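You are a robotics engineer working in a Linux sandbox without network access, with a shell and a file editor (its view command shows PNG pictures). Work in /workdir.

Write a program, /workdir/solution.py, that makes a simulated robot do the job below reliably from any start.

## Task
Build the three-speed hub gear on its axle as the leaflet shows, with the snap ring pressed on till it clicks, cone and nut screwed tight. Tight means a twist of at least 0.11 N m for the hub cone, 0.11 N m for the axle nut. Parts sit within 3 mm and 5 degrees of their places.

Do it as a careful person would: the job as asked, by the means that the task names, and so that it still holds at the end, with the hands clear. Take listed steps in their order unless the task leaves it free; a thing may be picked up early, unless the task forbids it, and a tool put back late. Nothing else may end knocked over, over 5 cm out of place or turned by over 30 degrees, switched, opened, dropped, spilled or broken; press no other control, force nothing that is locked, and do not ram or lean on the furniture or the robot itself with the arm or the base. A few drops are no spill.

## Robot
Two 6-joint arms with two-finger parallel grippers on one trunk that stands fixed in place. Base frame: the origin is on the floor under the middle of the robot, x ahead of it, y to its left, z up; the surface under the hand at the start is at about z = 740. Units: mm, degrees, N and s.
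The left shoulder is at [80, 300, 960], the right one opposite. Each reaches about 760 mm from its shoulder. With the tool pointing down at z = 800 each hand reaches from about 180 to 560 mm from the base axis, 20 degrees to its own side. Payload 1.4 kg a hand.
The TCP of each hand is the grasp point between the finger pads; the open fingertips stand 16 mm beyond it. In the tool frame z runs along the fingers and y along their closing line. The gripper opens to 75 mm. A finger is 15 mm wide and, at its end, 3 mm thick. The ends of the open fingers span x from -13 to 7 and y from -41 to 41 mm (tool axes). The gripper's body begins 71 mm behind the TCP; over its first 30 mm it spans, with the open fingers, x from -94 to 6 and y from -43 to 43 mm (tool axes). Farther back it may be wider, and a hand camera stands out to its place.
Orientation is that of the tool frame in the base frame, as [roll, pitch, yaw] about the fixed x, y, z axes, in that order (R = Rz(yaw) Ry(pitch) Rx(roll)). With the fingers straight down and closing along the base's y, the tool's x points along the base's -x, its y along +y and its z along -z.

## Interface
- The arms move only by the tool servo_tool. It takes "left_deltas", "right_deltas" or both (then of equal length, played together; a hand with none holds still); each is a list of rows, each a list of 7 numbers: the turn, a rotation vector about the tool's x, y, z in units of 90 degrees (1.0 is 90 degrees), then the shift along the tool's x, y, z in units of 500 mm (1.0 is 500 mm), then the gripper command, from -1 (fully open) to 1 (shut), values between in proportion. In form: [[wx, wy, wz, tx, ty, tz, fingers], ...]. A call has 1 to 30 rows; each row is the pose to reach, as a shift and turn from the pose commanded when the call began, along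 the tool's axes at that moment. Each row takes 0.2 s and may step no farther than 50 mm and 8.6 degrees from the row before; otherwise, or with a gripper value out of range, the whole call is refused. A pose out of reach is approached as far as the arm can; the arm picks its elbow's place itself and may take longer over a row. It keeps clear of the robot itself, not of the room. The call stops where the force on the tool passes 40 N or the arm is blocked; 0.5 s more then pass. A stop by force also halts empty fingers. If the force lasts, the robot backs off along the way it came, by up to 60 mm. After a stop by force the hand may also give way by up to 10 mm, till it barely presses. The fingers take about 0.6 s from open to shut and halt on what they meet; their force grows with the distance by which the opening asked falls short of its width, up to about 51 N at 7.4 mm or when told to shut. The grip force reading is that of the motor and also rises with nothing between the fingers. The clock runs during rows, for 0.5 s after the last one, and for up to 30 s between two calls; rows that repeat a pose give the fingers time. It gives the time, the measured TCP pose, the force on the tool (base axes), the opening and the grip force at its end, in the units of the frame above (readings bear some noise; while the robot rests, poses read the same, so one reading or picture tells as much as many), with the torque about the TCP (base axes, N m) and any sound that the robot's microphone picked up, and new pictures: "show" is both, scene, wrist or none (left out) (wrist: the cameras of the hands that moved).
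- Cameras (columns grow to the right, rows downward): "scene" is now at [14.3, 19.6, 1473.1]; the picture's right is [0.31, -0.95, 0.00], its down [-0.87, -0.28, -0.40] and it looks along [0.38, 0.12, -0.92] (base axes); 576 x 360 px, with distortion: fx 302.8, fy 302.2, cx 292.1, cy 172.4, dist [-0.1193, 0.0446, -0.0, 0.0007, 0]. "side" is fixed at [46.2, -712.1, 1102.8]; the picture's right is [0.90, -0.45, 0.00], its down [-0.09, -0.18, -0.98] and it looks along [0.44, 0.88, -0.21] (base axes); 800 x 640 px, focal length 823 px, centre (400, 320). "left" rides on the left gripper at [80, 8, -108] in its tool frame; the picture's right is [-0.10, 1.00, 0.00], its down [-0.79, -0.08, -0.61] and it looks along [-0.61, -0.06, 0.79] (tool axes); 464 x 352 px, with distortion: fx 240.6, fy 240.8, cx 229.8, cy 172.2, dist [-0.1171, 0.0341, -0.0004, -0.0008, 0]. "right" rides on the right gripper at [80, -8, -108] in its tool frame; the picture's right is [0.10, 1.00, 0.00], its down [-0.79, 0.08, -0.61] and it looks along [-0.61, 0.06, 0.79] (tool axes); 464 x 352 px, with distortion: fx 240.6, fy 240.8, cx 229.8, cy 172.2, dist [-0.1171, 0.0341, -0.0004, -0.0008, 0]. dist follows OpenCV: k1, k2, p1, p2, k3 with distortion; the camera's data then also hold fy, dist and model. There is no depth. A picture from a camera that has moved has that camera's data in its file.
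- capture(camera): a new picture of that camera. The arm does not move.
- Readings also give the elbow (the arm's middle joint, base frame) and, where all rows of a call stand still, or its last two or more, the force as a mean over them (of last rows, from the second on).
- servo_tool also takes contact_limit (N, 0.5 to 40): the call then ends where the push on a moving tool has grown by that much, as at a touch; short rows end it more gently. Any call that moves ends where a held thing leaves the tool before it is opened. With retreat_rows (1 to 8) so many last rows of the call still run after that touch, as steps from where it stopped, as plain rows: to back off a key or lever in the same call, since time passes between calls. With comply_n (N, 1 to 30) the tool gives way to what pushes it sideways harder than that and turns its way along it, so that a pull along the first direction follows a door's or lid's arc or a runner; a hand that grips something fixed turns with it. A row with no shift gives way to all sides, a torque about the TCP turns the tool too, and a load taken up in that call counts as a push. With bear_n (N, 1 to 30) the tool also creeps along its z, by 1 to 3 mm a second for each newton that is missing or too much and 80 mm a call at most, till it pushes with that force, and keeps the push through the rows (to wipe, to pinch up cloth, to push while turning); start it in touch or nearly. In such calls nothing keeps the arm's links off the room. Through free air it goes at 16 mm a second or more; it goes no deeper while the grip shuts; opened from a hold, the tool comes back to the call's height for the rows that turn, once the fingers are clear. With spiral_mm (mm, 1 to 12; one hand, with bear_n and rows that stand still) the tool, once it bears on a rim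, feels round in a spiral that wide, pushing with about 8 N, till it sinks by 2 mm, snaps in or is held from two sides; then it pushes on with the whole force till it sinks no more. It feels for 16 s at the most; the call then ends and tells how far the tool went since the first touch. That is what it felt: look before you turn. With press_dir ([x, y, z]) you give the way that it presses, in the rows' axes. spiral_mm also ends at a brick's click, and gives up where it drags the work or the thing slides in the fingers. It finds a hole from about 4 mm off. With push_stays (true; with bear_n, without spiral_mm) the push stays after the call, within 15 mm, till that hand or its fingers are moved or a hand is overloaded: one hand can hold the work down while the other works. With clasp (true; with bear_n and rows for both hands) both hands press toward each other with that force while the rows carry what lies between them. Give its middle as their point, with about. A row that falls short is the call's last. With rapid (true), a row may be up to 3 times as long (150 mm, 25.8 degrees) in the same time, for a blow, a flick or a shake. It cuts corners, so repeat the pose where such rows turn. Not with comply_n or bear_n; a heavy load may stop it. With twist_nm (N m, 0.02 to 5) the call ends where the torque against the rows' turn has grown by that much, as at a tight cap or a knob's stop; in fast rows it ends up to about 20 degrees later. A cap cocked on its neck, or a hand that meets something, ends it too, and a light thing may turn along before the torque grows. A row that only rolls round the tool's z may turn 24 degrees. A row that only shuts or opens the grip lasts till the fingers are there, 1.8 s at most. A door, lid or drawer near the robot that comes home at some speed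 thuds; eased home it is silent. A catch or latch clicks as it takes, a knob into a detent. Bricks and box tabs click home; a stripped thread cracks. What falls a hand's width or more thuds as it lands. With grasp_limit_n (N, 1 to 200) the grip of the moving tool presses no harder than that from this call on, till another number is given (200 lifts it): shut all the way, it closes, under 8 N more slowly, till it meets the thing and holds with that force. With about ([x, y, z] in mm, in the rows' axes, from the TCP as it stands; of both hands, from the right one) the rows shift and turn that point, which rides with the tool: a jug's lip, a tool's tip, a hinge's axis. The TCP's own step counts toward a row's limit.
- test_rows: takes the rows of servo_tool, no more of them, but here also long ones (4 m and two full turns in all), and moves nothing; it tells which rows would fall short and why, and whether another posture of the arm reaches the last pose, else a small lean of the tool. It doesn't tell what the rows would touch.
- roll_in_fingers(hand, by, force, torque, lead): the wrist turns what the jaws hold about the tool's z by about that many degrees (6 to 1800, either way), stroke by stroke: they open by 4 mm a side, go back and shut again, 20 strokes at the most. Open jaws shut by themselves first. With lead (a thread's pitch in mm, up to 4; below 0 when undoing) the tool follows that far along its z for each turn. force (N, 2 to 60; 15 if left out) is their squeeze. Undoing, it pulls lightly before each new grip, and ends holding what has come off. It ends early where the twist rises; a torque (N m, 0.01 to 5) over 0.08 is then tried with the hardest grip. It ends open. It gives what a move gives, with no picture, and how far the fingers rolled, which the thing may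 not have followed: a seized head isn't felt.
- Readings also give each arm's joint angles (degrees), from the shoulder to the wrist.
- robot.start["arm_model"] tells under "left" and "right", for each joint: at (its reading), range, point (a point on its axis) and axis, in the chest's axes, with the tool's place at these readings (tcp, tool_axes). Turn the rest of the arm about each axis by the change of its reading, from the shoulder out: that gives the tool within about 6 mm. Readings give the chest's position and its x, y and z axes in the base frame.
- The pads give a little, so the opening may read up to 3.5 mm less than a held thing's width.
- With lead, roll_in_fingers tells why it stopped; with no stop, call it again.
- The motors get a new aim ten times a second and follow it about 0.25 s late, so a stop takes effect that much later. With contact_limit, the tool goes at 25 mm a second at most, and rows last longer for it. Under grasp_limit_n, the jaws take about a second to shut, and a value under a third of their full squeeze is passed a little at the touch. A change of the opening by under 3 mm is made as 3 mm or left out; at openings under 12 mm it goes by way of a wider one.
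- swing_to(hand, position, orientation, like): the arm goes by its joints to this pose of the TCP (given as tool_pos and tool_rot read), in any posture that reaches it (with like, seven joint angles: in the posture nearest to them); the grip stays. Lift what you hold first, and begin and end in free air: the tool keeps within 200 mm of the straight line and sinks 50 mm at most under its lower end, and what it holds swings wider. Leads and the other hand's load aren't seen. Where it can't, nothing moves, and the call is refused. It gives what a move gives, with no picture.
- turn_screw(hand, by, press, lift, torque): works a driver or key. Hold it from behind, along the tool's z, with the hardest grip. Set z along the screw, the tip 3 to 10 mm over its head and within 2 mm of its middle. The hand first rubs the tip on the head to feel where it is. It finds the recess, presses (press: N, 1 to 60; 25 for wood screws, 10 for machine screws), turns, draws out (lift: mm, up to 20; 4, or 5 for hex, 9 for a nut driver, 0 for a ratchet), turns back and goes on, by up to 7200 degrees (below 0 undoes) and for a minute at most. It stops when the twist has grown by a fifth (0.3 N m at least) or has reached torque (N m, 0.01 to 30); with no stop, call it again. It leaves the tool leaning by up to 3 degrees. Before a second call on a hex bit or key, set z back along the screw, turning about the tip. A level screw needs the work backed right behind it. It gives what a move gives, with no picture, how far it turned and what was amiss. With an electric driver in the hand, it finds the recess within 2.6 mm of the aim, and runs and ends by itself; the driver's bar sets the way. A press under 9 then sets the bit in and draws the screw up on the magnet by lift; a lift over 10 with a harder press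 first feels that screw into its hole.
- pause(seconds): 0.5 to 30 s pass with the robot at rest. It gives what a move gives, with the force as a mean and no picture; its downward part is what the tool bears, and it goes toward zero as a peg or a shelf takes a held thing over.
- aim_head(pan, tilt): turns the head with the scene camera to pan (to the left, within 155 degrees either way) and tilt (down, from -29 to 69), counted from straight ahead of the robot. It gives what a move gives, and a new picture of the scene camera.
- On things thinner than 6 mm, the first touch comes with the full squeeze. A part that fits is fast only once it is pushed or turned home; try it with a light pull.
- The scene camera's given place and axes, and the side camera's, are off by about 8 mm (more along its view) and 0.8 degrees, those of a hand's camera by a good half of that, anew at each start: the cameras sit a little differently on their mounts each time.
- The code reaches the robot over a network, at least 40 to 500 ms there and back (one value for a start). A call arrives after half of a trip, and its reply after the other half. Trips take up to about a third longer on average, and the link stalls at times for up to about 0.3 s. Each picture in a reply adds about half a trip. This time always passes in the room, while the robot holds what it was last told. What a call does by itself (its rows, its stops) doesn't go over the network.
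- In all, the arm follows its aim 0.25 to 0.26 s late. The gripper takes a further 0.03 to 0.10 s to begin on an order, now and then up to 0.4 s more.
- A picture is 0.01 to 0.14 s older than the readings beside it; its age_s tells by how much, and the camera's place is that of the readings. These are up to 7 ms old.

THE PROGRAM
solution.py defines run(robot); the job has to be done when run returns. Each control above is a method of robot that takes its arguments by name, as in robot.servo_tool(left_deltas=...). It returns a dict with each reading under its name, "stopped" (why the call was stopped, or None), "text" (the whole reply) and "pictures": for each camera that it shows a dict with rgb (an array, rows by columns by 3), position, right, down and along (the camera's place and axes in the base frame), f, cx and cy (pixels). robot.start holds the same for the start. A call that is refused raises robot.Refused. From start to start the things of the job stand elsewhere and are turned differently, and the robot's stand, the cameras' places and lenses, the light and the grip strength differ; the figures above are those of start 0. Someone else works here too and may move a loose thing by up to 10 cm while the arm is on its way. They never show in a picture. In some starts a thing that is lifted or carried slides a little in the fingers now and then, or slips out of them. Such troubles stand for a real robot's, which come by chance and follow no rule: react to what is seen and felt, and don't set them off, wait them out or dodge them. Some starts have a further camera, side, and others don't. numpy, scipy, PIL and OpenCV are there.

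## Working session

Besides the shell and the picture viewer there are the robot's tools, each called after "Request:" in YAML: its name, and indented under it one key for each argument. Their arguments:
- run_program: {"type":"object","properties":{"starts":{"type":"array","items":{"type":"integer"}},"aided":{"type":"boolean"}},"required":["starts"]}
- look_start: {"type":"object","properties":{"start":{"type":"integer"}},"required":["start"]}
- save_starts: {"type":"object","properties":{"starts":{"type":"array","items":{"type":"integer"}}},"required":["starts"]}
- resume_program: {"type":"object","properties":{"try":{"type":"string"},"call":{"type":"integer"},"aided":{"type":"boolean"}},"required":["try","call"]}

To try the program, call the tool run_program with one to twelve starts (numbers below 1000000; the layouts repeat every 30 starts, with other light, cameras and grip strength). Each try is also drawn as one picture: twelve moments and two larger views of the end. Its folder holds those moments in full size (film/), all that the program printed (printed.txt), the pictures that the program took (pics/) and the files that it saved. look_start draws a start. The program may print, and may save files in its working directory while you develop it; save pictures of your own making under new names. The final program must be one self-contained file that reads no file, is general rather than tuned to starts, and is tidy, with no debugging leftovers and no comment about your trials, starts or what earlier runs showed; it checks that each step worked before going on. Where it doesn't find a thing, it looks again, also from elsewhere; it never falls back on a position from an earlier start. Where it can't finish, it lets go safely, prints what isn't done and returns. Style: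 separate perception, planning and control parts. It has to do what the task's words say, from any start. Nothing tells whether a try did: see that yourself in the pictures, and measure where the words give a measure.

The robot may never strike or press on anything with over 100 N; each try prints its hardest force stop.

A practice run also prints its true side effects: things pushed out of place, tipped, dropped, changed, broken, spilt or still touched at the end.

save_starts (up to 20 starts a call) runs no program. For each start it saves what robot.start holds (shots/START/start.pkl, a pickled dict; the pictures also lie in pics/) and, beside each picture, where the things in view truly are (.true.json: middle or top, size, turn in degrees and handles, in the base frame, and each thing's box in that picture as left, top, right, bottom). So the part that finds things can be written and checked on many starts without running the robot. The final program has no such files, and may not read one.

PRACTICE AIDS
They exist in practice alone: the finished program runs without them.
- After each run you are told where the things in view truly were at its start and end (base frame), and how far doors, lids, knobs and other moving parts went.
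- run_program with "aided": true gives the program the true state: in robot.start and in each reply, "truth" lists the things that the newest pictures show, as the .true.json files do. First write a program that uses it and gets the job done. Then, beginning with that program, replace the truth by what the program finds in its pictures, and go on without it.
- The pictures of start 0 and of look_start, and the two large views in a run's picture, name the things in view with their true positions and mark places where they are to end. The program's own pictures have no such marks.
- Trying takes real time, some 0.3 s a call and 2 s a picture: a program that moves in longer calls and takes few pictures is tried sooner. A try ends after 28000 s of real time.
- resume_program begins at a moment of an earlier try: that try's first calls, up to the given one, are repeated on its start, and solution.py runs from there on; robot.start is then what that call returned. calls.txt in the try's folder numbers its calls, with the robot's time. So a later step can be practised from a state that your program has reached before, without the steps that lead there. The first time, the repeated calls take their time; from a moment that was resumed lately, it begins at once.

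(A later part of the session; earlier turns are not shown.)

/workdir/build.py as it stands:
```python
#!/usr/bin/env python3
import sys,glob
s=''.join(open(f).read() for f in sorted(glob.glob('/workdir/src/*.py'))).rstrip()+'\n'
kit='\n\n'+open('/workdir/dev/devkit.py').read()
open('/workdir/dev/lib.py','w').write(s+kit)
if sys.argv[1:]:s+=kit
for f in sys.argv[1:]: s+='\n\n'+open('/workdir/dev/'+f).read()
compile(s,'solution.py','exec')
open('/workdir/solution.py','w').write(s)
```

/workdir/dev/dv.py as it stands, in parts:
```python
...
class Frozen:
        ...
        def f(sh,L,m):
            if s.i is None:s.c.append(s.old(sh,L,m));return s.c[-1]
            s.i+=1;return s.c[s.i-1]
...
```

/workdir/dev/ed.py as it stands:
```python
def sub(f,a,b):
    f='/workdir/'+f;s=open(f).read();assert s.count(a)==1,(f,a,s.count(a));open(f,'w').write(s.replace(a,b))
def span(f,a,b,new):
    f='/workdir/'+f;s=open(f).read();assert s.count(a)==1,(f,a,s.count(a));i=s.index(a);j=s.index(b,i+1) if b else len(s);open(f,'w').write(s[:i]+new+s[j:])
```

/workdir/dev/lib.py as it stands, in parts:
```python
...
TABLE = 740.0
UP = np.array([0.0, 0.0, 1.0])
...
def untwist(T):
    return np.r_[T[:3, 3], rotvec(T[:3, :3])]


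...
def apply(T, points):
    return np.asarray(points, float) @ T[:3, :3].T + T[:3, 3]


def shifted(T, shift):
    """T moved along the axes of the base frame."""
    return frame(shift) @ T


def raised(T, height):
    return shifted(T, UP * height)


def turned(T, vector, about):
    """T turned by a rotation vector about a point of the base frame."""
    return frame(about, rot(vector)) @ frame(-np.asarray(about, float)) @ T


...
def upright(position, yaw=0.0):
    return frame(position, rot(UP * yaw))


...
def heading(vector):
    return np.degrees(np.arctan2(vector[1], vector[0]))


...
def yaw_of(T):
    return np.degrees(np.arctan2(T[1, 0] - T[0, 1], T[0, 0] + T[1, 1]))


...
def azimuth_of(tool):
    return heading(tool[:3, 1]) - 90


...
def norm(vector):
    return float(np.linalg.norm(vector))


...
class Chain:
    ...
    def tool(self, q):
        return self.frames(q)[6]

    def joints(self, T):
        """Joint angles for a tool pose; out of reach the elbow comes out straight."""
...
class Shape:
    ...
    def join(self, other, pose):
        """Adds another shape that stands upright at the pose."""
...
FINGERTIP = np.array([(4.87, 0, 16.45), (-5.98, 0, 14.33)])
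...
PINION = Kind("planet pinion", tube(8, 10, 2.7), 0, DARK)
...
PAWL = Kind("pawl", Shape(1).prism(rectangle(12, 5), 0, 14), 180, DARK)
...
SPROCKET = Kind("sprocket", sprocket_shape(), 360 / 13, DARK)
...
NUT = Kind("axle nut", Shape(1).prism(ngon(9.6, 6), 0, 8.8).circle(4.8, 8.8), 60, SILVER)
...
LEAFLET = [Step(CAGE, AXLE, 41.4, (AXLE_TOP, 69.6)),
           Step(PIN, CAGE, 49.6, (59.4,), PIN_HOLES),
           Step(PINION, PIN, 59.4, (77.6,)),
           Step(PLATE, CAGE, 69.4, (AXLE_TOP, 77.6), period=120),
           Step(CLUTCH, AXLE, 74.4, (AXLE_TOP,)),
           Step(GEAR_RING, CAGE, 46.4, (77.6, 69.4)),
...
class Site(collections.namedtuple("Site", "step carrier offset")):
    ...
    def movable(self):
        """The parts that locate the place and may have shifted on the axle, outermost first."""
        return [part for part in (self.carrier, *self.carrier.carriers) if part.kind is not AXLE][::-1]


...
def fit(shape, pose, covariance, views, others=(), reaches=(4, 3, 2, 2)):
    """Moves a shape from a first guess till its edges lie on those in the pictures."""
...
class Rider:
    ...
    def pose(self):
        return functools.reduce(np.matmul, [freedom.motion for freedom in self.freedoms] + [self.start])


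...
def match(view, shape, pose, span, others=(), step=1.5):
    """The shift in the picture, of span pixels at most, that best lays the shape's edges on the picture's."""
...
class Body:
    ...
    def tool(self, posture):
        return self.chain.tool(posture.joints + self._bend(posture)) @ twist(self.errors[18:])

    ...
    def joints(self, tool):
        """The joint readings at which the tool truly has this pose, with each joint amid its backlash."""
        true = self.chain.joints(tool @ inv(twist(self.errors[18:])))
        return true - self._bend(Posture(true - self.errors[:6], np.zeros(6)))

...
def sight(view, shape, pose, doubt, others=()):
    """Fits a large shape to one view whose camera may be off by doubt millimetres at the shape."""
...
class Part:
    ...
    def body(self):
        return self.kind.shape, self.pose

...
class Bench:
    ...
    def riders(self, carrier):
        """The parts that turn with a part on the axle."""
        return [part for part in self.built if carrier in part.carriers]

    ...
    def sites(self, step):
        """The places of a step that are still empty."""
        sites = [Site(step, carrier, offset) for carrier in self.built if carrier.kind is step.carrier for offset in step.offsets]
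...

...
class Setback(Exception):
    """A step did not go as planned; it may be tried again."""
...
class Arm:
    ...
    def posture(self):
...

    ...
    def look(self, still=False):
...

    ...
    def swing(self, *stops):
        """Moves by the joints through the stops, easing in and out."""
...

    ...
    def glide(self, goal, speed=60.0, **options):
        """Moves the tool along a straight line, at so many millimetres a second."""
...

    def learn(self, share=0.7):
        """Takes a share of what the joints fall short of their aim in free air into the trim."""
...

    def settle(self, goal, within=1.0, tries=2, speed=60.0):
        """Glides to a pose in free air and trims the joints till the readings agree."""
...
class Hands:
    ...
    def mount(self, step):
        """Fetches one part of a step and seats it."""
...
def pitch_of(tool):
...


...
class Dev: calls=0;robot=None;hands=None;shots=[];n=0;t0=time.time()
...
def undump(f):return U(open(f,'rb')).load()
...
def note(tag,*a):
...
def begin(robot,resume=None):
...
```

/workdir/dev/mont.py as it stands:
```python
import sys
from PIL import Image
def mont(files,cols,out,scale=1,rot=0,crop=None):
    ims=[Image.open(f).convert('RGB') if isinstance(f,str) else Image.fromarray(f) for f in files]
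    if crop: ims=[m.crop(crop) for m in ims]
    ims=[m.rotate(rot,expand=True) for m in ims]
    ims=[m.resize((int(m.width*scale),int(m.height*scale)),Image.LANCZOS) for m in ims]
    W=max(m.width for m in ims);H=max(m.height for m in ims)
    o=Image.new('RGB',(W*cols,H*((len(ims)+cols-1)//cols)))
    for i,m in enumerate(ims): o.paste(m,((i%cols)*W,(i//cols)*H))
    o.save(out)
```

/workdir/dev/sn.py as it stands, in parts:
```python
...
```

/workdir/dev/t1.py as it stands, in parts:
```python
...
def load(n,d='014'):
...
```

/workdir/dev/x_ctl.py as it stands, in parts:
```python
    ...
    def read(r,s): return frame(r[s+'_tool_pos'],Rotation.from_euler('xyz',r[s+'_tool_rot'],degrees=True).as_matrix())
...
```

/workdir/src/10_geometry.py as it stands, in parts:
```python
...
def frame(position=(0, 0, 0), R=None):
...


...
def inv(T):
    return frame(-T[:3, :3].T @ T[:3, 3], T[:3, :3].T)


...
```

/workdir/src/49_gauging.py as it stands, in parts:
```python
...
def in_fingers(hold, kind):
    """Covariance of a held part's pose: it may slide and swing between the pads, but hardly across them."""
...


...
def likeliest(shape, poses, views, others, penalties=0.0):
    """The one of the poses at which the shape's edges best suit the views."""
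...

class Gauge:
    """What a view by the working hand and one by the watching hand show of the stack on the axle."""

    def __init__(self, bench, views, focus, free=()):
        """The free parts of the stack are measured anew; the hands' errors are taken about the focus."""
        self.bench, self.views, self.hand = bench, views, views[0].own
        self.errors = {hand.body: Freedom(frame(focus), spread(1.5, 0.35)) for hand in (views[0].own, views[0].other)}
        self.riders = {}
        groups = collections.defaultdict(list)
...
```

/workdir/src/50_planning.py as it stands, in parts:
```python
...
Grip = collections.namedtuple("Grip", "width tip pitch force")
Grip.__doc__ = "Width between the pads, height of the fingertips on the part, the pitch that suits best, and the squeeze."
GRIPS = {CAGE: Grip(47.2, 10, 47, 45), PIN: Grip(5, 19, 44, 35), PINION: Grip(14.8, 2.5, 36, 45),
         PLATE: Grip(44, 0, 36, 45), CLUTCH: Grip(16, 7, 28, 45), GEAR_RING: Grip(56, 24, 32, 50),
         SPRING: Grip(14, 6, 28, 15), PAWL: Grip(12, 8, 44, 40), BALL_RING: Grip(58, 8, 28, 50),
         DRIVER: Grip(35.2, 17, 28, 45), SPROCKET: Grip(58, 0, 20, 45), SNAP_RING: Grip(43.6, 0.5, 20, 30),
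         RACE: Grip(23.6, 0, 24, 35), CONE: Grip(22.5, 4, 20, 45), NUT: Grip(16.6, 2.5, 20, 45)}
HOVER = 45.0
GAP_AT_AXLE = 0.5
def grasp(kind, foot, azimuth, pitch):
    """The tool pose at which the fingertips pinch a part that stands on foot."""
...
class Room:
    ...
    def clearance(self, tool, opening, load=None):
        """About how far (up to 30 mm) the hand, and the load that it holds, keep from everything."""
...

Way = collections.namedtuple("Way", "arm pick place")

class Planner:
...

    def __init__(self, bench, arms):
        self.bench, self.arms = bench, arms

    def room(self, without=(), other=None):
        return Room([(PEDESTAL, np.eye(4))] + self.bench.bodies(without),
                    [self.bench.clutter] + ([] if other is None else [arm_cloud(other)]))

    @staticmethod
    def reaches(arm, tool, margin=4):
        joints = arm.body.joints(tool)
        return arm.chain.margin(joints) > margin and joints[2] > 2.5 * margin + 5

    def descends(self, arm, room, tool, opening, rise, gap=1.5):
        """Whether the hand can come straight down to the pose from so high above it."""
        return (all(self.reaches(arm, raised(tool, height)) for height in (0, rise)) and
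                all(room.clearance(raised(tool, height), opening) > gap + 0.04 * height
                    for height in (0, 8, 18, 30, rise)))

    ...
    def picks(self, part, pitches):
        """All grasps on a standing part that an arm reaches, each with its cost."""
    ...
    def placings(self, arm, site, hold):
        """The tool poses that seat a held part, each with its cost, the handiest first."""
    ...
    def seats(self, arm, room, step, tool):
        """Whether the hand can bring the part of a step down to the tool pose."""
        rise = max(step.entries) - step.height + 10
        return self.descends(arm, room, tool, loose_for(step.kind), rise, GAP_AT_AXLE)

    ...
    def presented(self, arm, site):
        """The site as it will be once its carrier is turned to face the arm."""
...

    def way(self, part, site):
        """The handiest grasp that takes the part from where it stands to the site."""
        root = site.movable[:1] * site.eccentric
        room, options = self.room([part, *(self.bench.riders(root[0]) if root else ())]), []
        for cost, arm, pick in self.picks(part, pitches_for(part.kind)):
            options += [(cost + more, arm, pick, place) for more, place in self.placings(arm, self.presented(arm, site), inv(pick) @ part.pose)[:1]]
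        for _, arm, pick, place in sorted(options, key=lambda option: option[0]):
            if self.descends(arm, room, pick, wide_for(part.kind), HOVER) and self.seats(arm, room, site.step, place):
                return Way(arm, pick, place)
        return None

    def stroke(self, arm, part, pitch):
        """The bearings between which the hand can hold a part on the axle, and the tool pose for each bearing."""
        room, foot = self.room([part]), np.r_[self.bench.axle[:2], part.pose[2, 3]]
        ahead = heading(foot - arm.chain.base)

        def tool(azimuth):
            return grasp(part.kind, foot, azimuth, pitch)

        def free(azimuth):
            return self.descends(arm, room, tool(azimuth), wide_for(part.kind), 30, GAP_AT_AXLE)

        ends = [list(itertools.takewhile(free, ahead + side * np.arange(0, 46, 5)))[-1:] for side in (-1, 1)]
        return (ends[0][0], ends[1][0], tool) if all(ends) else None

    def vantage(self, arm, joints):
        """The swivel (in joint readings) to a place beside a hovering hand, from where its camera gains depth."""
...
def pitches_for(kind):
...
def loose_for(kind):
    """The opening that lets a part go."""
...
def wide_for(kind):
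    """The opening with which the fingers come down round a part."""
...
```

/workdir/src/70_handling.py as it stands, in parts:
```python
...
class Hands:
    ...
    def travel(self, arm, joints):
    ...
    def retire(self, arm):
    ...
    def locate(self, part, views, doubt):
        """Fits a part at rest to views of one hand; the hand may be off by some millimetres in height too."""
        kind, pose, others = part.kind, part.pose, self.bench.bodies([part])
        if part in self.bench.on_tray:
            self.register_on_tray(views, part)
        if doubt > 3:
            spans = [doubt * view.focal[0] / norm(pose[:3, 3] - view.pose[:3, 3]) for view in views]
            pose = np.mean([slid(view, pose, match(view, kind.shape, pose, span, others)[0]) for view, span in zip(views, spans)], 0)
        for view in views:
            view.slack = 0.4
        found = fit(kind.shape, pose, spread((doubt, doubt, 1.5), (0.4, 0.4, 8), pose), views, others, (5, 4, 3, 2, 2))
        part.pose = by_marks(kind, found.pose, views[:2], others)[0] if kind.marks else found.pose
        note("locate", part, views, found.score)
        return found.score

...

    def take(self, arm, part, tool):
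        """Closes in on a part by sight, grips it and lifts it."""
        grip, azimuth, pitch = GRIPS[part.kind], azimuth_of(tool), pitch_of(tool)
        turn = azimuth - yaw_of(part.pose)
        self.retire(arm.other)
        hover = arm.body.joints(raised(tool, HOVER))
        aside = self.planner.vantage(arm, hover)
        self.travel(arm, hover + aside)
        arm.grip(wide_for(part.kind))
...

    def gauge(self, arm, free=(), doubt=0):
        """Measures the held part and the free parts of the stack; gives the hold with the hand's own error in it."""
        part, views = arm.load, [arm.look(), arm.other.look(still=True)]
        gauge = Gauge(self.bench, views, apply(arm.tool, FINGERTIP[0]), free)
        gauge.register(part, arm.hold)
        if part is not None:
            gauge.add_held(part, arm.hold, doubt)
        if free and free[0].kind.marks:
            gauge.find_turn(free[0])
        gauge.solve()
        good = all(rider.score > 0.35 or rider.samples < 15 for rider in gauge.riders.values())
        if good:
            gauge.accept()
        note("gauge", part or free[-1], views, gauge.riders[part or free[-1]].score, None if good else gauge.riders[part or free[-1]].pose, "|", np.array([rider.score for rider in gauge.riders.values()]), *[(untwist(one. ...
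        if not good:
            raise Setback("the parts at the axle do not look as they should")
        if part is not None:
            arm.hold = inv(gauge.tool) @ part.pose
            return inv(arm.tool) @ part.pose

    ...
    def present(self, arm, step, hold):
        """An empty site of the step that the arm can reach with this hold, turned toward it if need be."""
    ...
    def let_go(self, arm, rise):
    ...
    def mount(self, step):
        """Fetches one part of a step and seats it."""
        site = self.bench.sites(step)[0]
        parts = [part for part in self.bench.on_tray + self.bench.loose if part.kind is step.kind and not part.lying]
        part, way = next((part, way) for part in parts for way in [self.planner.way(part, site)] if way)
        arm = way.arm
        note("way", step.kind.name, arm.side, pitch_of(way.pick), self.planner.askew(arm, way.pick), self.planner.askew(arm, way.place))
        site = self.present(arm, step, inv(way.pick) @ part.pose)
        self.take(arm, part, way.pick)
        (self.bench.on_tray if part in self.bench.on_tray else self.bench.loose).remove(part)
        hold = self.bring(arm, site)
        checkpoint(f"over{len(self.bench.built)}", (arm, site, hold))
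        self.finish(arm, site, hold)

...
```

```bash
cd /workdir && cut -c1-170 runs/026_start0/log.txt; cd dev && rm -f ../pics/a.png && python3 sn.py 026_start0 2 3 4 5 6 s=4 w=360 c=5
```

```text
   c330 way planet pinion right 36.0 -5.0 0.7
[35 c339] locate planet pinion 0.69 [-150.1  149.2    4.7] tilt [0.1 0.2] yaw 0.0
[36 c343] locate planet pinion 0.71 [-150.2  148.4    5.1] tilt [0.2 0.4] yaw -0.1
   c345 gripped 13.8 14.8
[37 c348] held planet pinion 0.85 [-151.   146.3   47.2] tilt [1.  1.1] yaw 0.0 [ 0.38  0.65 -1.1  -0.13  0.58 -0.  ]
[38 c354] gauge planet pinion 0.82 [  1.5 -11.7 157.2] tilt [ 0.2 -0.5] yaw 24.2 | [0.6  0.66 0.66 0.82] [-0.5  0.3 41.4 46.3] [  3.8 -15.   49.5 150.8]
   c354 hold [ 4.6  0.1 21.8] [ 5.8  0.  18.9]
checkpoint over6 call 354 t 162
[39 c361] gauge planet pinion 0.74 [  5.8 -17.5  80.4] tilt [-0.3  0.8] yaw 24.0 | [0.65 0.62 0.71 0.74] [-0.4  0.2 41.1 47.5] [  4.2 -15.   49.1 152.1]
   c361 miss [ 1.9 -2.6 -0.7] [ 0.2 -0.4  0.2] 0.0
[40 c365] gauge planet pinion 0.75 [  3.7 -13.8  81. ] tilt [-0.9 -0.5] yaw 23.8 | [0.65 0.44 0.36 0.75] [-1.5 -0.6 41.7 47. ] [  2.7 -15.2  49.5 153.8]
   c365 miss [ 0.7  1.5 -0.1] [-0.   0.2 -0.7] 0.0
[41 c369] gauge planet pinion 0.7 [  2.  -14.4  81.4] tilt [0.1 0. ] yaw 23.8 | [0.7  0.   0.05 0.7 ] [-1.5 -0.6 41.7 62.3] [  2.4 -12.2  49.3  73.5]
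   c369 miss [-0.6 -2.1  0.3] [-0.5  0.5 -0.6] 0.0
[42 c373] gauge planet pinion 0.0 [  2.5 -14.   81.7] tilt [0.6 0. ] yaw 23.4 | [0. 0. 0. 0.] [ -1.5  -0.6  41.7 154.2] [-0.1 -4.6 48.3 -0.1]
   c373 miss [ 2.5 -9.4  0.6] [-0.7  0.5  0.4] 0.0
   c374 ENTER planet pinion 77.6 [ 1.2 -7.9 -1.6] [-0.5, -5.2, 13.0]
[43 c379] gauge planet pinion 0.0 [ -0.6 -11.7  77.5] tilt [0.3 1.8] yaw 22.7 | [0. 0. 0. 0.] [-1.5 -0.6 41.7 -0.2] [-1.5 -0.6 44.9 -0.2]
   c379 miss [  0.9 -11.1  -3.6] [-0.3 -7.3 -3.5] 0.0
[44 c384] gauge planet pinion 0.0 [ -1.4 -10.   78.1] tilt [0.8 2.3] yaw 21.6 | [0. 0. 0. 0.] [-1.5 -0.6 41.7 -0.1] [-1.5 -0.6 41.7 -0.2]
   c384 miss [ 0.1 -9.5 -3. ] [ 0.2 -9.7 -2.9] 0.0
[45 c389] gauge planet pinion 0.0 [-2.7 -9.8 78.5] tilt [0.4 2. ] yaw 20.5 | [0. 0. 0. 0.] [-1.5 -0.6 41.7 -0. ] [ -1.5  -0.6  41.7 -14.6]
   c389 miss [-1.1 -9.3 -2.6] [-1.  -9.3 -2.6] 0.0
[46 c394] gauge planet pinion 0.0 [-3.7 -9.2 77.7] tilt [0.7 1.9] yaw 19.4 | [0. 0. 0. 0.] [-1.5 -0.6 41.7 -0. ] [ -1.5  -0.6  41.7 -14.6]
   c394 miss [-2.1 -8.6 -3.4] [-2.  -8.6 -3.4] 0.0
   c395 ENTER planet pinion 77.6 [-3.1 -6.5 -4. ] [-0.1, -13.0, 14.3]
   c396 SEAT planet pinion [-2.3 -4.2 10.9] [-1.8, -13.9, 18.2]
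[47 c403] gauge planet pinion 0.38 [-2.8 -4.8 72. ] tilt [0.1 1.1] yaw 19.3 | [0.52 0.   0.   0.38] [ -1.5  -0.6  41.7 -14.6] [ -1.5  -0.6  41.7 -14.6]
   c403 miss [-1.3 -4.2 -1.8] [-3.  -3.6 -1.3] 0.0
[48 c408] gauge planet pinion 0.5 [-2.7 -2.4 72.4] tilt [0.1 3.1] yaw 19.0 | [0.52 0.   0.   0.5 ] [ -1.5  -0.6  41.7 -14.6] [ -1.5  -0.6  41.7 -14.6]
   c408 miss [-1.1 -1.8 -1.4] [-2.1 -3.5 -2.3] 0.0
[49 c413] gauge planet pinion 0.49 [-4.  -1.7 73. ] tilt [-0.5  1.6] yaw 18.7 | [0.46 0.   0.   0.49] [ -1.5  -0.6  41.7 -14.6] [ -1.5  -0.6  41.7 -14.6]
   c413 miss [-2.5 -1.1 -0.8] [-0.8 -1.8 -0.1] 0.0
[50 c418] gauge planet pinion 0.43 [-4.2 -1.8 73. ] tilt [0.8 1.1] yaw 18.8 | [0.45 0.   0.   0.43] [ -1.5  -0.6  41.7 -14.6] [ -1.5  -0.6  41.7 -14.6]
   c418 miss [-2.7 -1.2 -0.8] [-2.2 -0.9 -0.9] 0.0
   c419 ENTER planet pinion 70.3 [-3.8  0.2 -0.5] [-0.6, -11.7, 15.2]
[51 c424] gauge planet pinion 0.23 [-2.8  0.8 73.3] tilt [1.5 1.4] yaw 19.7 | [0.52 0.   0.   0.23] [ -1.5  -0.6  41.7 -14.6] [ -1.5  -0.6  41.7 -14.6]Traceback (most recent call last):
  File "/workdir/dev/sn.py", line 6, in <module>
    tag,kind,pose,views,bodies=undump(f'{d}/n{n:03d}.pkl');c=apply(pose,UP*kind.height/2)
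                               ~~~~~~^^^^^^^^^^^^^^^^^^^^^
  File "/workdir/dev/lib.py", line 2042, in undump
    def undump(f):return U(open(f,'rb')).load()
                           ~~~~^^^^^^^^
FileNotFoundError: [Errno 2] No such file or directory: '../runs/026_start0/n002.pkl'
```

View /workdir/pics/a.png

```text
The path /workdir/pics/a.png does not exist. Please provide a valid path.
```

```bash
cd /workdir/dev && python3 - <<'EOF'
from ed import *
sub('src/10_geometry.py','''    return frame(-T[:3, :3].T @ T[:3, 3], T[:3, :3].T)
''','''    return np.linalg.inv(T)
''')
EOF
cat > x1.py <<'EOF'
def run(robot):
    h=begin(robot,'/workdir/runs/025_start0/cp_built5.pkl');b=h.bench
    for p in b.built:p.pose=frame(p.pose[:3,3],Rotation.from_matrix(p.pose[:3,:3]).as_matrix())
    for step in LEAFLET[:7]:
        while b.sites(step):h.mount(step)
EOF
cd .. && ./build.py x1.py
```

```text
(no output)
```

Request:
resume_program:
  try: "025_start0"
  call: 330

```text
start 0: the program crashed; ended at 681 s after 91 calls; force stops 0; side effects: hub pinion0 is still touched; picture: runs/027_start0/film.png
truly, at the start (base frame, mm): planet cage middle [369.0, 134.0, 749.0], turned -79.0 degrees; pinion pin middle [384.0, -37.0, 764.0], turned -88.0 degrees; planet pinion middle [455.0, 141.0, 745.0], turned 22.0 degrees; pinion pin middle [385.0, -77.0, 764.0], turned -88.0 degrees; planet pinion middle [498.0, 298.0, 745.0], turned 144.0 degrees; pinion pin middle [387.0, -117.0, 764.0], turned -88.0 degrees; planet pinion middle [307.0, 232.0, 745.0], turned 96.0 degrees; cage plate middle [441.0, -50.0, 762.0], turned -48.0 degrees; sliding clutch middle [444.0, 341.0, 749.0], turned 67.0 degrees; gear ring middle [308.0, 426.0, 760.0],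 turned -89.0 degrees; clutch spring middle [626.0, -198.0, 749.0], turned -124.0 degrees; pawl middle [251.0, -50.0, 747.0], turned -121.0 degrees; pawl middle [488.0, 14.0, 742.0], turned 155.0 degrees; ball ring middle [590.0, 136.0, 750.0], turned -142.0 degrees; sprocket driver middle [613.0, 18.0, 754.0], turned 65.0 degrees; sprocket middle [464.0, -134.0, 762.0], turned -78.0 degrees
truly, at the end (base frame, mm): planet cage middle [458.0, 80.0, 791.0], turned 163.0 degrees; pinion pin middle [474.0, 83.0, 804.0], turned 148.0 degrees; planet pinion middle [448.0, 89.0, 905.0], turned 55.0 degrees; pinion pin middle [447.0, 92.0, 804.0], turned -98.0 degrees; planet pinion middle [454.0, 65.0, 805.0], turned -144.0 degrees; pinion pin middle [454.0, 65.0, 804.0], turned 43.0 degrees; planet pinion middle [474.0, 84.0, 805.0], turned -157.0 degrees; cage plate middle [441.0, -50.0, 762.0], turned -48.0 degrees; sliding clutch middle [444.0, 341.0, 749.0], turned 67.0 degrees; gear ring middle [308.0, 426.0, 760.0], turned -89.0 degrees; clutch spring middle [626.0, -198.0, 749.0], turned -124.0 degrees; pawl middle [251.0, -50.0, 747.0], turned -121.0 degrees; pawl middle [488.0, 14.0, 742.0], turned 155.0 degrees; ball ring middle [590.0, 136.0, 750.0], turned -142.0 degrees; sprocket driver middle [613.0, 18.0, 754.0], turned 65.0 degrees; sprocket middle [464.0, -134.0, 762.0], turned -78.0 degrees
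Traceback (most recent call last):
  File "solution.py", line 2067, in run
    while b.sites(step):h.mount(step)
                        ~~~~~~~^^^^^^
  File "solution.py", line 1995, in mount
    hold = self.bring(arm, site)
  File "solution.py", line 1922, in bring
    hold = self.gauge(arm, site.movable, 9)
  File "solution.py", line 1862, in gauge
    raise Setback("the parts at the axle do not look as they should")
<run_path>.Setback: the parts at the axle do not look as they should
```

```bash
cd /workdir && cut -c1-150 runs/027_start0/log.txt | grep -v -e gripped
```

```text
   c330 way planet pinion right 36.0 -5.0 0.7
[35 c339] locate planet pinion 0.69 [-149.9  148.9    5.2] tilt [0.1 0.2] yaw 0.0
[36 c343] locate planet pinion 0.71 [-150.   148.5    5.3] tilt [0.2 0.4] yaw -0.0
[37 c348] held planet pinion 0.87 [-150.7  147.2   48.4] tilt [0.1 0.1] yaw 0.3 [ 0.77  1.13 -0.06  0.31  0.07  0.  ]
[38 c354] gauge planet pinion 0.76 [ -0.8 -11.3 156.1] tilt [0.3 0.6] yaw 24.1 | [0.6  0.66 0.65 0.76] [-0.5  0.3 41.4 46.6] [  4.  -15.   49.4 151.1]
   c354 hold [ 2.5  0.  22.7] [ 5.7  0.  18.9]
checkpoint over6 call 354 t 14
[39 c361] gauge planet pinion 0.72 [  6.  -17.3  81.1] tilt [-0.1  0.4] yaw 24.1 | [0.67 0.7  0.66 0.72] [-0.3  0.2 41.5 47.6] [  4.4 -15.1  49.5 152.
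   c361 miss [ 2.1 -2.3  0. ] [ 0.2 -0.6  0.7] 0.0
[40 c365] gauge planet pinion 0.68 [  4.2 -15.   80.5] tilt [-0.5  0. ] yaw 23.9 | [0.65 0.7  0.69 0.68] [-0.3  0.1 41.4 47.9] [  4.4 -15.1  49.5 152.
   c365 miss [ 0.5 -0.  -0.6] [ 0.4 -0.7 -0.3] 0.0
   c366 ENTER planet pinion 77.6 [-1.6  2.9 -1.7] [2.4, 0.8, 5.6]
[41 c371] gauge planet pinion 0.68 [  5.  -16.5  80.8] tilt [0.1 1.9] yaw 23.3 | [0.66 0.7  0.71 0.68] [-0.3  0.1 41.4 47.7] [  4.3 -15.1  49.5 152.2]
   c371 miss [ 1.  -1.5 -0.3] [ 1.6 -1.1 -0.5] 0.0
[42 c376] gauge planet pinion 0.75 [  4.  -15.5  81.9] tilt [ 0.2 -0.5] yaw 23.5 | [0.66 0.7  0.62 0.75] [-0.3  0.1 41.4 47.6] [  4.2 -15.1  49.5 152.
   c376 miss [ 0.1 -0.5  0.8] [ 0.5 -0.8  0.6] 0.0
   c377 ENTER planet pinion 77.6 [ 0.2 -0.3 -2.6] [0.2, -0.4, 2.0]
   c379 SEAT planet pinion [ 0.3 -0.5  0.5] [-0.7, -0.6, 1.7]
[43 c385] gauge planet pinion 0.63 [  4.6 -15.   59.5] tilt [1.2 0.1] yaw 24.2 | [0.69 0.7  0.56 0.63] [-0.2  0.1 41.4 48.3] [  4.7 -15.   49.6 152.8]
checkpoint built6 call 386 t 31
   c386 way planet pinion left 36.0 -50.0 -2.4
   c386 turn left 86.7 -74.7 15.3 1
   c394 turned [ 1.5  0.6  1.5  0.1 -0.1  0.2] 134.7
[44 c404] locate planet pinion 0.67 [-0.9 60.2  0.7] tilt [-0.   0.1] yaw 0.0
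[45 c408] locate planet pinion 0.65 [-1.  60.7  1.1] tilt [-0.   0.1] yaw 0.0
[46 c415] held planet pinion 0.21 [-1.3 67.6 41.8] tilt [-0.9 -1.3] yaw 0.4 [-0.2  -0.15 -0.12 -0.64  0.05  0.04]
[47 c421] gauge planet pinion 0.31 [-16.4  15.1 160.2] tilt [ 0.5 -0.9] yaw 32.2 | [0.64 0.68 0.73 0.31] [ -0.2   0.1  41.4 134.7] [-11.5  11.5  49.5 
```

```bash
cd /workdir && grep gripped runs/027_start0/log.txt; cd dev && rm -f ../pics/a.png && python3 sn.py 027_start0 45 46 47 s=4 w=360 c=5
```

```text
   c345 gripped 13.8 14.8
   c392 gripped 46.7 47.2
   c412 gripped 14.3 14.8
```

View /workdir/pics/a.png

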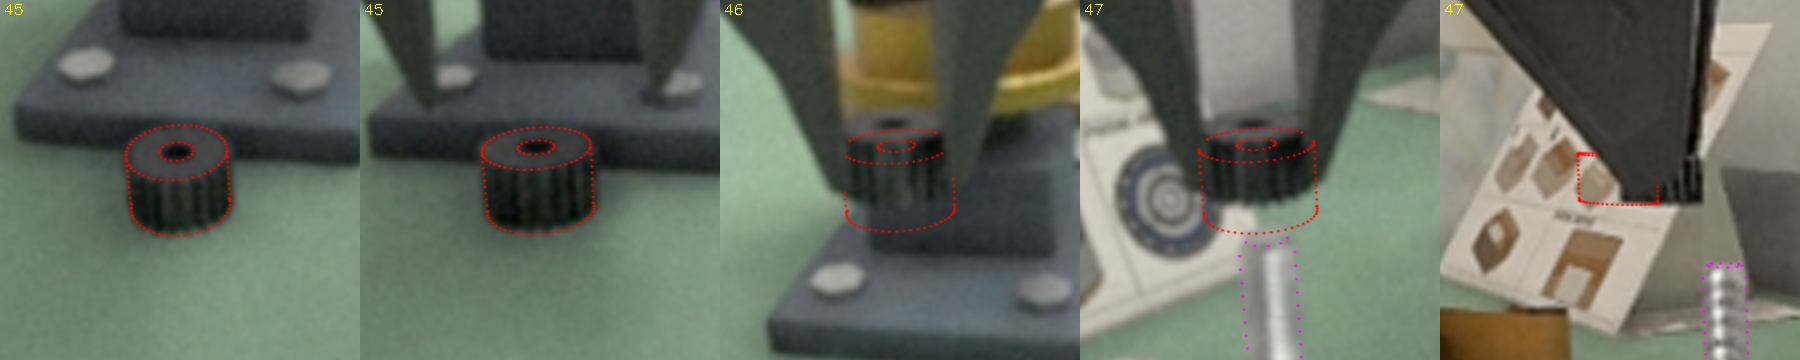

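```bash
cd /workdir && sed -n '405,416p' runs/027_start0/calls.txt | cut -c1-260; cd dev; python3 - <<'EOF'
from dv import *
for n in (45,46):
    tag,kind,pose,views,bodies=undump(f'../runs/027_start0/n0{n}.pkl')
    for v in views:
        t=v.own.body.tool(v.own.posture);print(n,v.own.posture.joints,t[:3,3],round(azimuth_of(t),1),round(pitch_of(t),1),(inv(t)@pose)[:3,3])
EOF
```

```text
405 656.0 s servo_tool
406 657.5 s servo_tool
407 658.8 s pause
408 659.0 s capture
409 660.5 s servo_tool
410 661.6 s servo_tool
411 662.8 s servo_tool
412 664.5 s servo_tool
413 666.3 s servo_tool
414 667.5 s pause
415 667.7 s capture
416 672.3 s servo_tool
45 [-3.91 31.8  96.11 31.07 30.56 53.46] [475.24 214.17 802.26] -62.0 36.3 [-13.23 -54.7   85.41]
45 [-14.4   31.93  95.86  31.04  30.58  53.39] [453.81 139.39 802.67] -72.5 36.5 [32.39  0.24 52.62]
45 [-14.64  36.1   97.02  25.84  30.54  52.62] [453.26 137.27 774.18] -72.1 36.5 [16.9   1.79 28.63]
46 [-13.93  31.59  96.06  31.5   28.79  53.38] [454.07 145.77 801.8 ] -71.7 35.1 [ 7.75 -0.24 19.03]
```

```bash
cd /workdir/dev && python3 - <<'EOF'
from ed import *
sub('src/50_planning.py','PINION: Grip(14.8, 2.5, 36, 45)','PINION: Grip(14.8, 1.5, 36, 45)')
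sub('src/50_planning.py','Way = collections.namedtuple("Way", "arm pick place")','Way = collections.namedtuple("Way", "arm pick place opening")')
span('src/50_planning.py','    def descends(','    @staticmethod\n    def askew','''    def leeway(self, arm, room, tool, opening, rise):
        """How far the hand keeps from everything as it comes straight down to the pose from so high above it."""
        if not all(self.reaches(arm, raised(tool, height)) for height in (0, rise)):
            return -np.inf
        return min(room.clearance(raised(tool, height), opening) - 0.04 * height for height in (0, 8, 18, 30, rise))

''')
sub('src/50_planning.py','return self.descends(arm, room, tool, loose_for(step.kind), rise, GAP_AT_AXLE)','return self.leeway(arm, room, tool, loose_for(step.kind), rise) > GAP_AT_AXLE')
sub('src/50_planning.py','return self.descends(arm, room, tool(azimuth), wide_for(part.kind), 30, GAP_AT_AXLE)','return self.leeway(arm, room, tool(azimuth), wide_for(part.kind), 30) > GAP_AT_AXLE')
span('src/50_planning.py','    def way(','    def stroke(','''    def way(self, part, site, without=()):
        """The handiest grasp that takes the part from where it stands to the site."""
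        root = site.movable[:1] * site.eccentric
        room, options = self.room([part, *without, *(self.bench.riders(root[0]) if root else ())]), []
        for cost, arm, pick in self.picks(part, pitches_for(part.kind)):
            options += [(cost + more, arm, pick, place) for more, place in self.placings(arm, self.presented(arm, site), inv(pick) @ part.pose)[:1]]
        for _, arm, pick, place in sorted(options, key=lambda option: option[0]):
            if self.leeway(arm, room, pick, wide_for(part.kind), HOVER) > 5 and self.seats(arm, room, site.step, place):
                return Way(arm, pick, place, wide_for(part.kind))
        return None

    def set_downs(self, arm, part, hold):
        """The tool poses that stand a held part on a bare spot, the handiest first."""
        room, axle, bare = self.room([part]), self.bench.axle, self.bench.bare
        gaps = room.tree.query(np.c_[bare, np.full(len(bare), TABLE + 8)])[0] - part.kind.radius
        reaches = np.array([np.linalg.norm(bare - one.chain.base[:2], axis=1) for one in self.arms])
        costs = np.abs(reaches.min(0) - 420) + 0.4 * np.linalg.norm(bare - axle[:2], axis=1) - 3 * np.minimum(gaps, 60)
        for spot in bare[[i for i in np.argsort(costs) if gaps[i] > 28]]:
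            for askew in 0, -30, 30:
                tool = upright((*spot, TABLE), heading(spot - arm.chain.base[:2]) + askew - azimuth_of(inv(hold))) @ inv(hold)
                if self.leeway(arm, room, tool, wide_for(part.kind), HOVER) > 8:
                    yield tool

    def detour(self, part, site):
        """The safest grasp that takes the part to a bare spot from which there is a way to the site."""
        room, options = self.room([part]), []
        for cost, arm, pick in self.picks(part, (20, 10, 30, 0, 40, -10, 48, -20)):
            for opening in wide_for(part.kind), wide_for(part.kind) - 6:
                leeway = self.leeway(arm, room, pick, opening, HOVER)
                if leeway > 0:
                    options.append((0.15 * cost - min(leeway, 8) - opening / 3, arm, pick, opening))
        options.sort(key=lambda option: option[0])
        for _, arm, pick, opening in options[:3] + options[3::len(options) // 6 + 1]:
            hold = inv(pick) @ part.pose
            for place in itertools.islice(self.set_downs(arm, part, hold), 12):
                if self.way(Part(part.kind, place @ hold), site, [part]):
                    return Way(arm, pick, place, opening)
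        raise Setback(f"there is no way to take the {part.kind.name}")

''')
span('src/70_handling.py','    def take(','    def gauge(','''    def close_in(self, part, way):
        """Brings the open fingers down round a part by sight."""
        arm, azimuth, pitch = way.arm, azimuth_of(way.pick), pitch_of(way.pick)
        turn = azimuth - yaw_of(part.pose)
        self.retire(arm.other)
        hover = arm.body.joints(raised(way.pick, HOVER))
        aside = self.planner.vantage(arm, hover)
        self.travel(arm, hover + aside)
        arm.grip(way.opening)
        arm.swing(hover + 0.85 * aside)
        views = [arm.look()]
        arm.swing(hover)
        for heights, doubt in ((HOVER, 16), 10), ((9,), 2):
            views.append(arm.look())
            if self.locate(part, views, doubt) < 0.4:
                raise Setback(f"the {part.kind.name} is not where it was")
            if part.kind in (PAWL, NUT, SPROCKET):
                azimuth = yaw_of(part.pose) + turn
            tool = grasp(part.kind, part.pose[:3, 3], azimuth, pitch)
            for height in heights:
                arm.settle(raised(tool, height), 1.0 + height / 12)
        for _ in range(3):
            arm.glide(tool, 25)
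            miss = apply(arm.tool, FINGERTIP[0]) - apply(tool, FINGERTIP[0])
            note("closed in", miss)
            if norm(miss[:2]) < 2.2 and miss[2] < 2.5:
                return
            tool = raised(tool, np.clip(miss[2], 0, 1.5))
            arm.settle(raised(tool, 9))
        raise Setback(f"the fingers do not get round the {part.kind.name}")

    def take(self, part, way):
        """Grips a part and lifts it."""
        arm, grip = way.arm, GRIPS[part.kind]
        self.close_in(part, way)
        arm.hold = inv(arm.tool) @ part.pose
        arm.hold[1, 3] = 0
        arm.grip(0, grasp_limit_n=grip.force)
        note("gripped", arm.opening, grip.width)
        if not -3.6 < arm.opening - grip.width < 2.5:
            raise Setback(f"the fingers missed the {part.kind.name}")
        arm.load = part
        (self.bench.on_tray if part in self.bench.on_tray else self.bench.loose).remove(part)
        arm.glide(raised(arm.goal, HOVER))
        arm.learn()
        view = arm.look()
        view.slack, at = 0.3, arm.tool @ arm.hold
        start = shifted(at, view.pose[:3, :2] @ match(view, part.kind.shape, at, 12, step=1)[0] * (0, 1) * 0.6 if False else 0 * UP)
        found = find_held(view, part.kind, arm.tool, arm.hold)
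        note("held", part, [view], found.score, found.pose, untwist(inv(at) @ found.pose).round(1))
        arm.hold = inv(arm.tool) @ found.pose

    def set_down(self, arm, tool):
        """Stands the held part on the bench."""
        part = arm.load
        pose = upright((*(tool @ arm.hold)[:2, 3], TABLE), yaw_of(tool @ arm.hold))
        self.retire(arm.other)
        self.travel(arm, arm.body.joints(raised(pose, HOVER) @ inv(arm.hold)))
        arm.settle(raised(pose, 9) @ inv(arm.hold), 1.5)
        for height in np.arange(3, -10, -2.0):
            arm.glide(raised(pose, height) @ inv(arm.hold), 15)
            note("down", height, (arm.tool @ arm.hold - pose)[:3, 3])
            if (arm.tool @ arm.hold)[2, 3] - TABLE > height + 1.8 and height < 3:
                break
        part.pose = upright((*(arm.tool @ arm.hold)[:2, 3], TABLE), yaw_of(pose))
        self.let_go(arm, HOVER)
        self.bench.loose.append(part)

''')
s=open('/workdir/src/70_handling.py').read()
s=''.join(l for l in s.splitlines(True) if 'if False else' not in l);open('/workdir/src/70_handling.py','w').write(s)
sub('src/70_handling.py','view.slack = 0.4','view.slack = 0.6')
sub('src/49_gauging.py','class Gauge:','''def find_held(view, kind, tool, hold):
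    """Fits a held part to its own hand's view; it may have slid or swung between the pads."""
    sight_line = hold[:3, 3] - (inv(tool) @ view.pose)[:3, 3]
    across = np.cross(sight_line, (0, 1, 0)) / norm(sight_line)
    moves = list(itertools.product(np.arange(-7, 7.1, 0.7), (0, -8, 8, -18, 18, -30, 30, -45, 45)))
    poses = [tool @ turned(shifted(hold, slide * across), (0, swing, 0), FINGERTIP.mean(0)) for slide, swing in moves]
    start = likeliest(kind.shape, poses, [view], (), np.abs(moves) @ (0.01, 0.003))
    return fit(kind.shape, start, in_fingers(inv(tool) @ start, kind), [view])


class Gauge:''')
span('src/70_handling.py','        part, way = next((part, way) for part','        hold = self.bring','''        part, way = next(((part, way) for part in parts for way in [self.planner.way(part, site)] if way), (parts[0], None))
        if way is None:
            way = self.planner.detour(part, site)
            note("detour", step.kind.name, way.arm.side, pitch_of(way.pick), self.planner.askew(way.arm, way.pick), way.place[:3, 3], way.opening)
            self.take(part, way)
            self.set_down(way.arm, way.place)
            return
        arm = way.arm
        note("way", step.kind.name, arm.side, pitch_of(way.pick), self.planner.askew(arm, way.pick), self.planner.askew(arm, way.place))
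        site = self.present(arm, step, inv(way.pick) @ part.pose)
        self.take(part, way)
''')
sub('src/70_handling.py','''        arm.load.pose = arm.tool @ arm.hold
''','') if 'arm.load.pose = arm.tool @ arm.hold' in open('/workdir/src/70_handling.py').read() else 0
EOF
cat > x1.py <<'EOF'
def run(robot):
    h=begin(robot,'/workdir/runs/027_start0/cp_built6.pkl');b=h.bench
    for step in LEAFLET[:7]:
        while b.sites(step):h.mount(step)
EOF
cd .. && ./build.py x1.py && cd dev && cat > t3.py <<'EOF'
from dv import *
import time
Dev.calls,h=undump('../runs/027_start0/cp_built6.pkl');Dev.hands=h;b=h.bench
part=[p for p in b.loose if p.kind is PINION][0];site=b.sites(LEAFLET[2])[0]
t=time.time();w=h.planner.way(part,site);print(w and (w.arm.side,pitch_of(w.pick),h.planner.askew(w.arm,w.pick)),time.time()-t)
t=time.time();w=h.planner.detour(part,site);print(w.arm.side,pitch_of(w.pick),h.planner.askew(w.arm,w.pick),w.place[:3,3],w.opening,time.time()-t)
tag,kind,pose,views,bodies=undump('../runs/027_start0/n046.pkl');v=views[0];tool=v.own.body.tool(v.own.posture)
t=time.time();f=find_held(v,kind,tool,inv(tool)@pose);print(f.score,untwist(inv(pose)@f.pose),time.time()-t)
EOF
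python3 t3.py
```

```text
('left', np.float64(36.0), np.float64(-62.11704816327634)) 0.703254222869873
left 40.0 -74.3220949804735 [416.77 194.14 757.23] 30.8 2.7497458457946777
0.7721028260354862 [ 0.83 -1.84  2.92 -1.35 -0.93  0.02] 0.1360187530517578
```

Request:
resume_program:
  try: "027_start0"
  call: 386

```text
start 0: the program crashed; ended at 1105 s after 359 calls; force stops 0; side effects: hub spring is still touched; picture: runs/028_start0/film.png
truly, at the start (base frame, mm): planet cage middle [369.0, 134.0, 749.0], turned -79.0 degrees; pinion pin middle [384.0, -37.0, 764.0], turned -88.0 degrees; planet pinion middle [455.0, 141.0, 745.0], turned 22.0 degrees; pinion pin middle [385.0, -77.0, 764.0], turned -88.0 degrees; planet pinion middle [498.0, 298.0, 745.0], turned 144.0 degrees; pinion pin middle [387.0, -117.0, 764.0], turned -88.0 degrees; planet pinion middle [307.0, 232.0, 745.0], turned 96.0 degrees; cage plate middle [441.0, -50.0, 762.0], turned -48.0 degrees; sliding clutch middle [444.0, 341.0, 749.0], turned 67.0 degrees; gear ring middle [308.0, 426.0, 760.0], turned -89.0 degrees; clutch spring middle [626.0, -198.0, 749.0], turned -124.0 degrees; pawl middle [251.0, -50.0, 747.0], turned -121.0 degrees; pawl middle [488.0, 14.0, 742.0], turned 155.0 degrees; ball ring middle [590.0, 136.0, 750.0], turned -142.0 degrees; sprocket driver middle [613.0, 18.0, 754.0], turned 65.0 degrees; sprocket middle [464.0, -134.0, 762.0], turned -78.0 degrees
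truly, at the end (base frame, mm): planet cage middle [458.0, 80.0, 791.0], turned 164.0 degrees; pinion pin middle [473.0, 84.0, 804.0], turned 149.0 degrees; planet pinion middle [448.0, 91.0, 805.0], turned 69.0 degrees; planet pinion middle [455.0, 64.0, 805.0], turned -145.0 degrees; pinion pin middle [454.0, 64.0, 804.0], turned 49.0 degrees; planet pinion middle [473.0, 84.0, 805.0], turned -156.0 degrees; cage plate middle [459.0, 80.0, 812.0], turned -74.0 degrees; sliding clutch middle [458.0, 80.0, 824.0], turned 38.0 degrees; gear ring middle [459.0, 79.0, 808.0], turned -171.0 degrees; clutch spring middle [465.0, 89.0, 891.0], turned -87.0 degrees; pawl middle [251.0, -50.0, 747.0], turned -121.0 degrees; pawl middle [488.0, 14.0, 742.0], turned 155.0 degrees; ball ring middle [590.0, 136.0, 750.0], turned -142.0 degrees; sprocket driver middle [613.0, 18.0, 754.0], turned 65.0 degrees; sprocket middle [464.0, -134.0, 762.0], turned -78.0 degrees; hub ball race middle [435.0, -215.0, 762.0], turned -88.0 degrees
Traceback (most recent call last):
  File "solution.py", line 2143, in run
    while b.sites(step):h.mount(step)
                        ~~~~~~~^^^^^^
  File "solution.py", line 2074, in mount
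    self.finish(arm, site, hold)
    ~~~~~~~~~~~^^^^^^^^^^^^^^^^^
  File "solution.py", line 2078, in finish
    self.lower(arm, site, hold)
    ~~~~~~~~~~^^^^^^^^^^^^^^^^^
  File "solution.py", line 2047, in lower
    hold = self.enter(arm, site, max(height, step.height + 3.5), hold)
  File "solution.py", line 2013, in enter
    hold = self.gauge(arm, site.movable)
  File "solution.py", line 1934, in gauge
    raise Setback("the parts at the axle do not look as they should")
<run_path>.Setback: the parts at the axle do not look as they should
```

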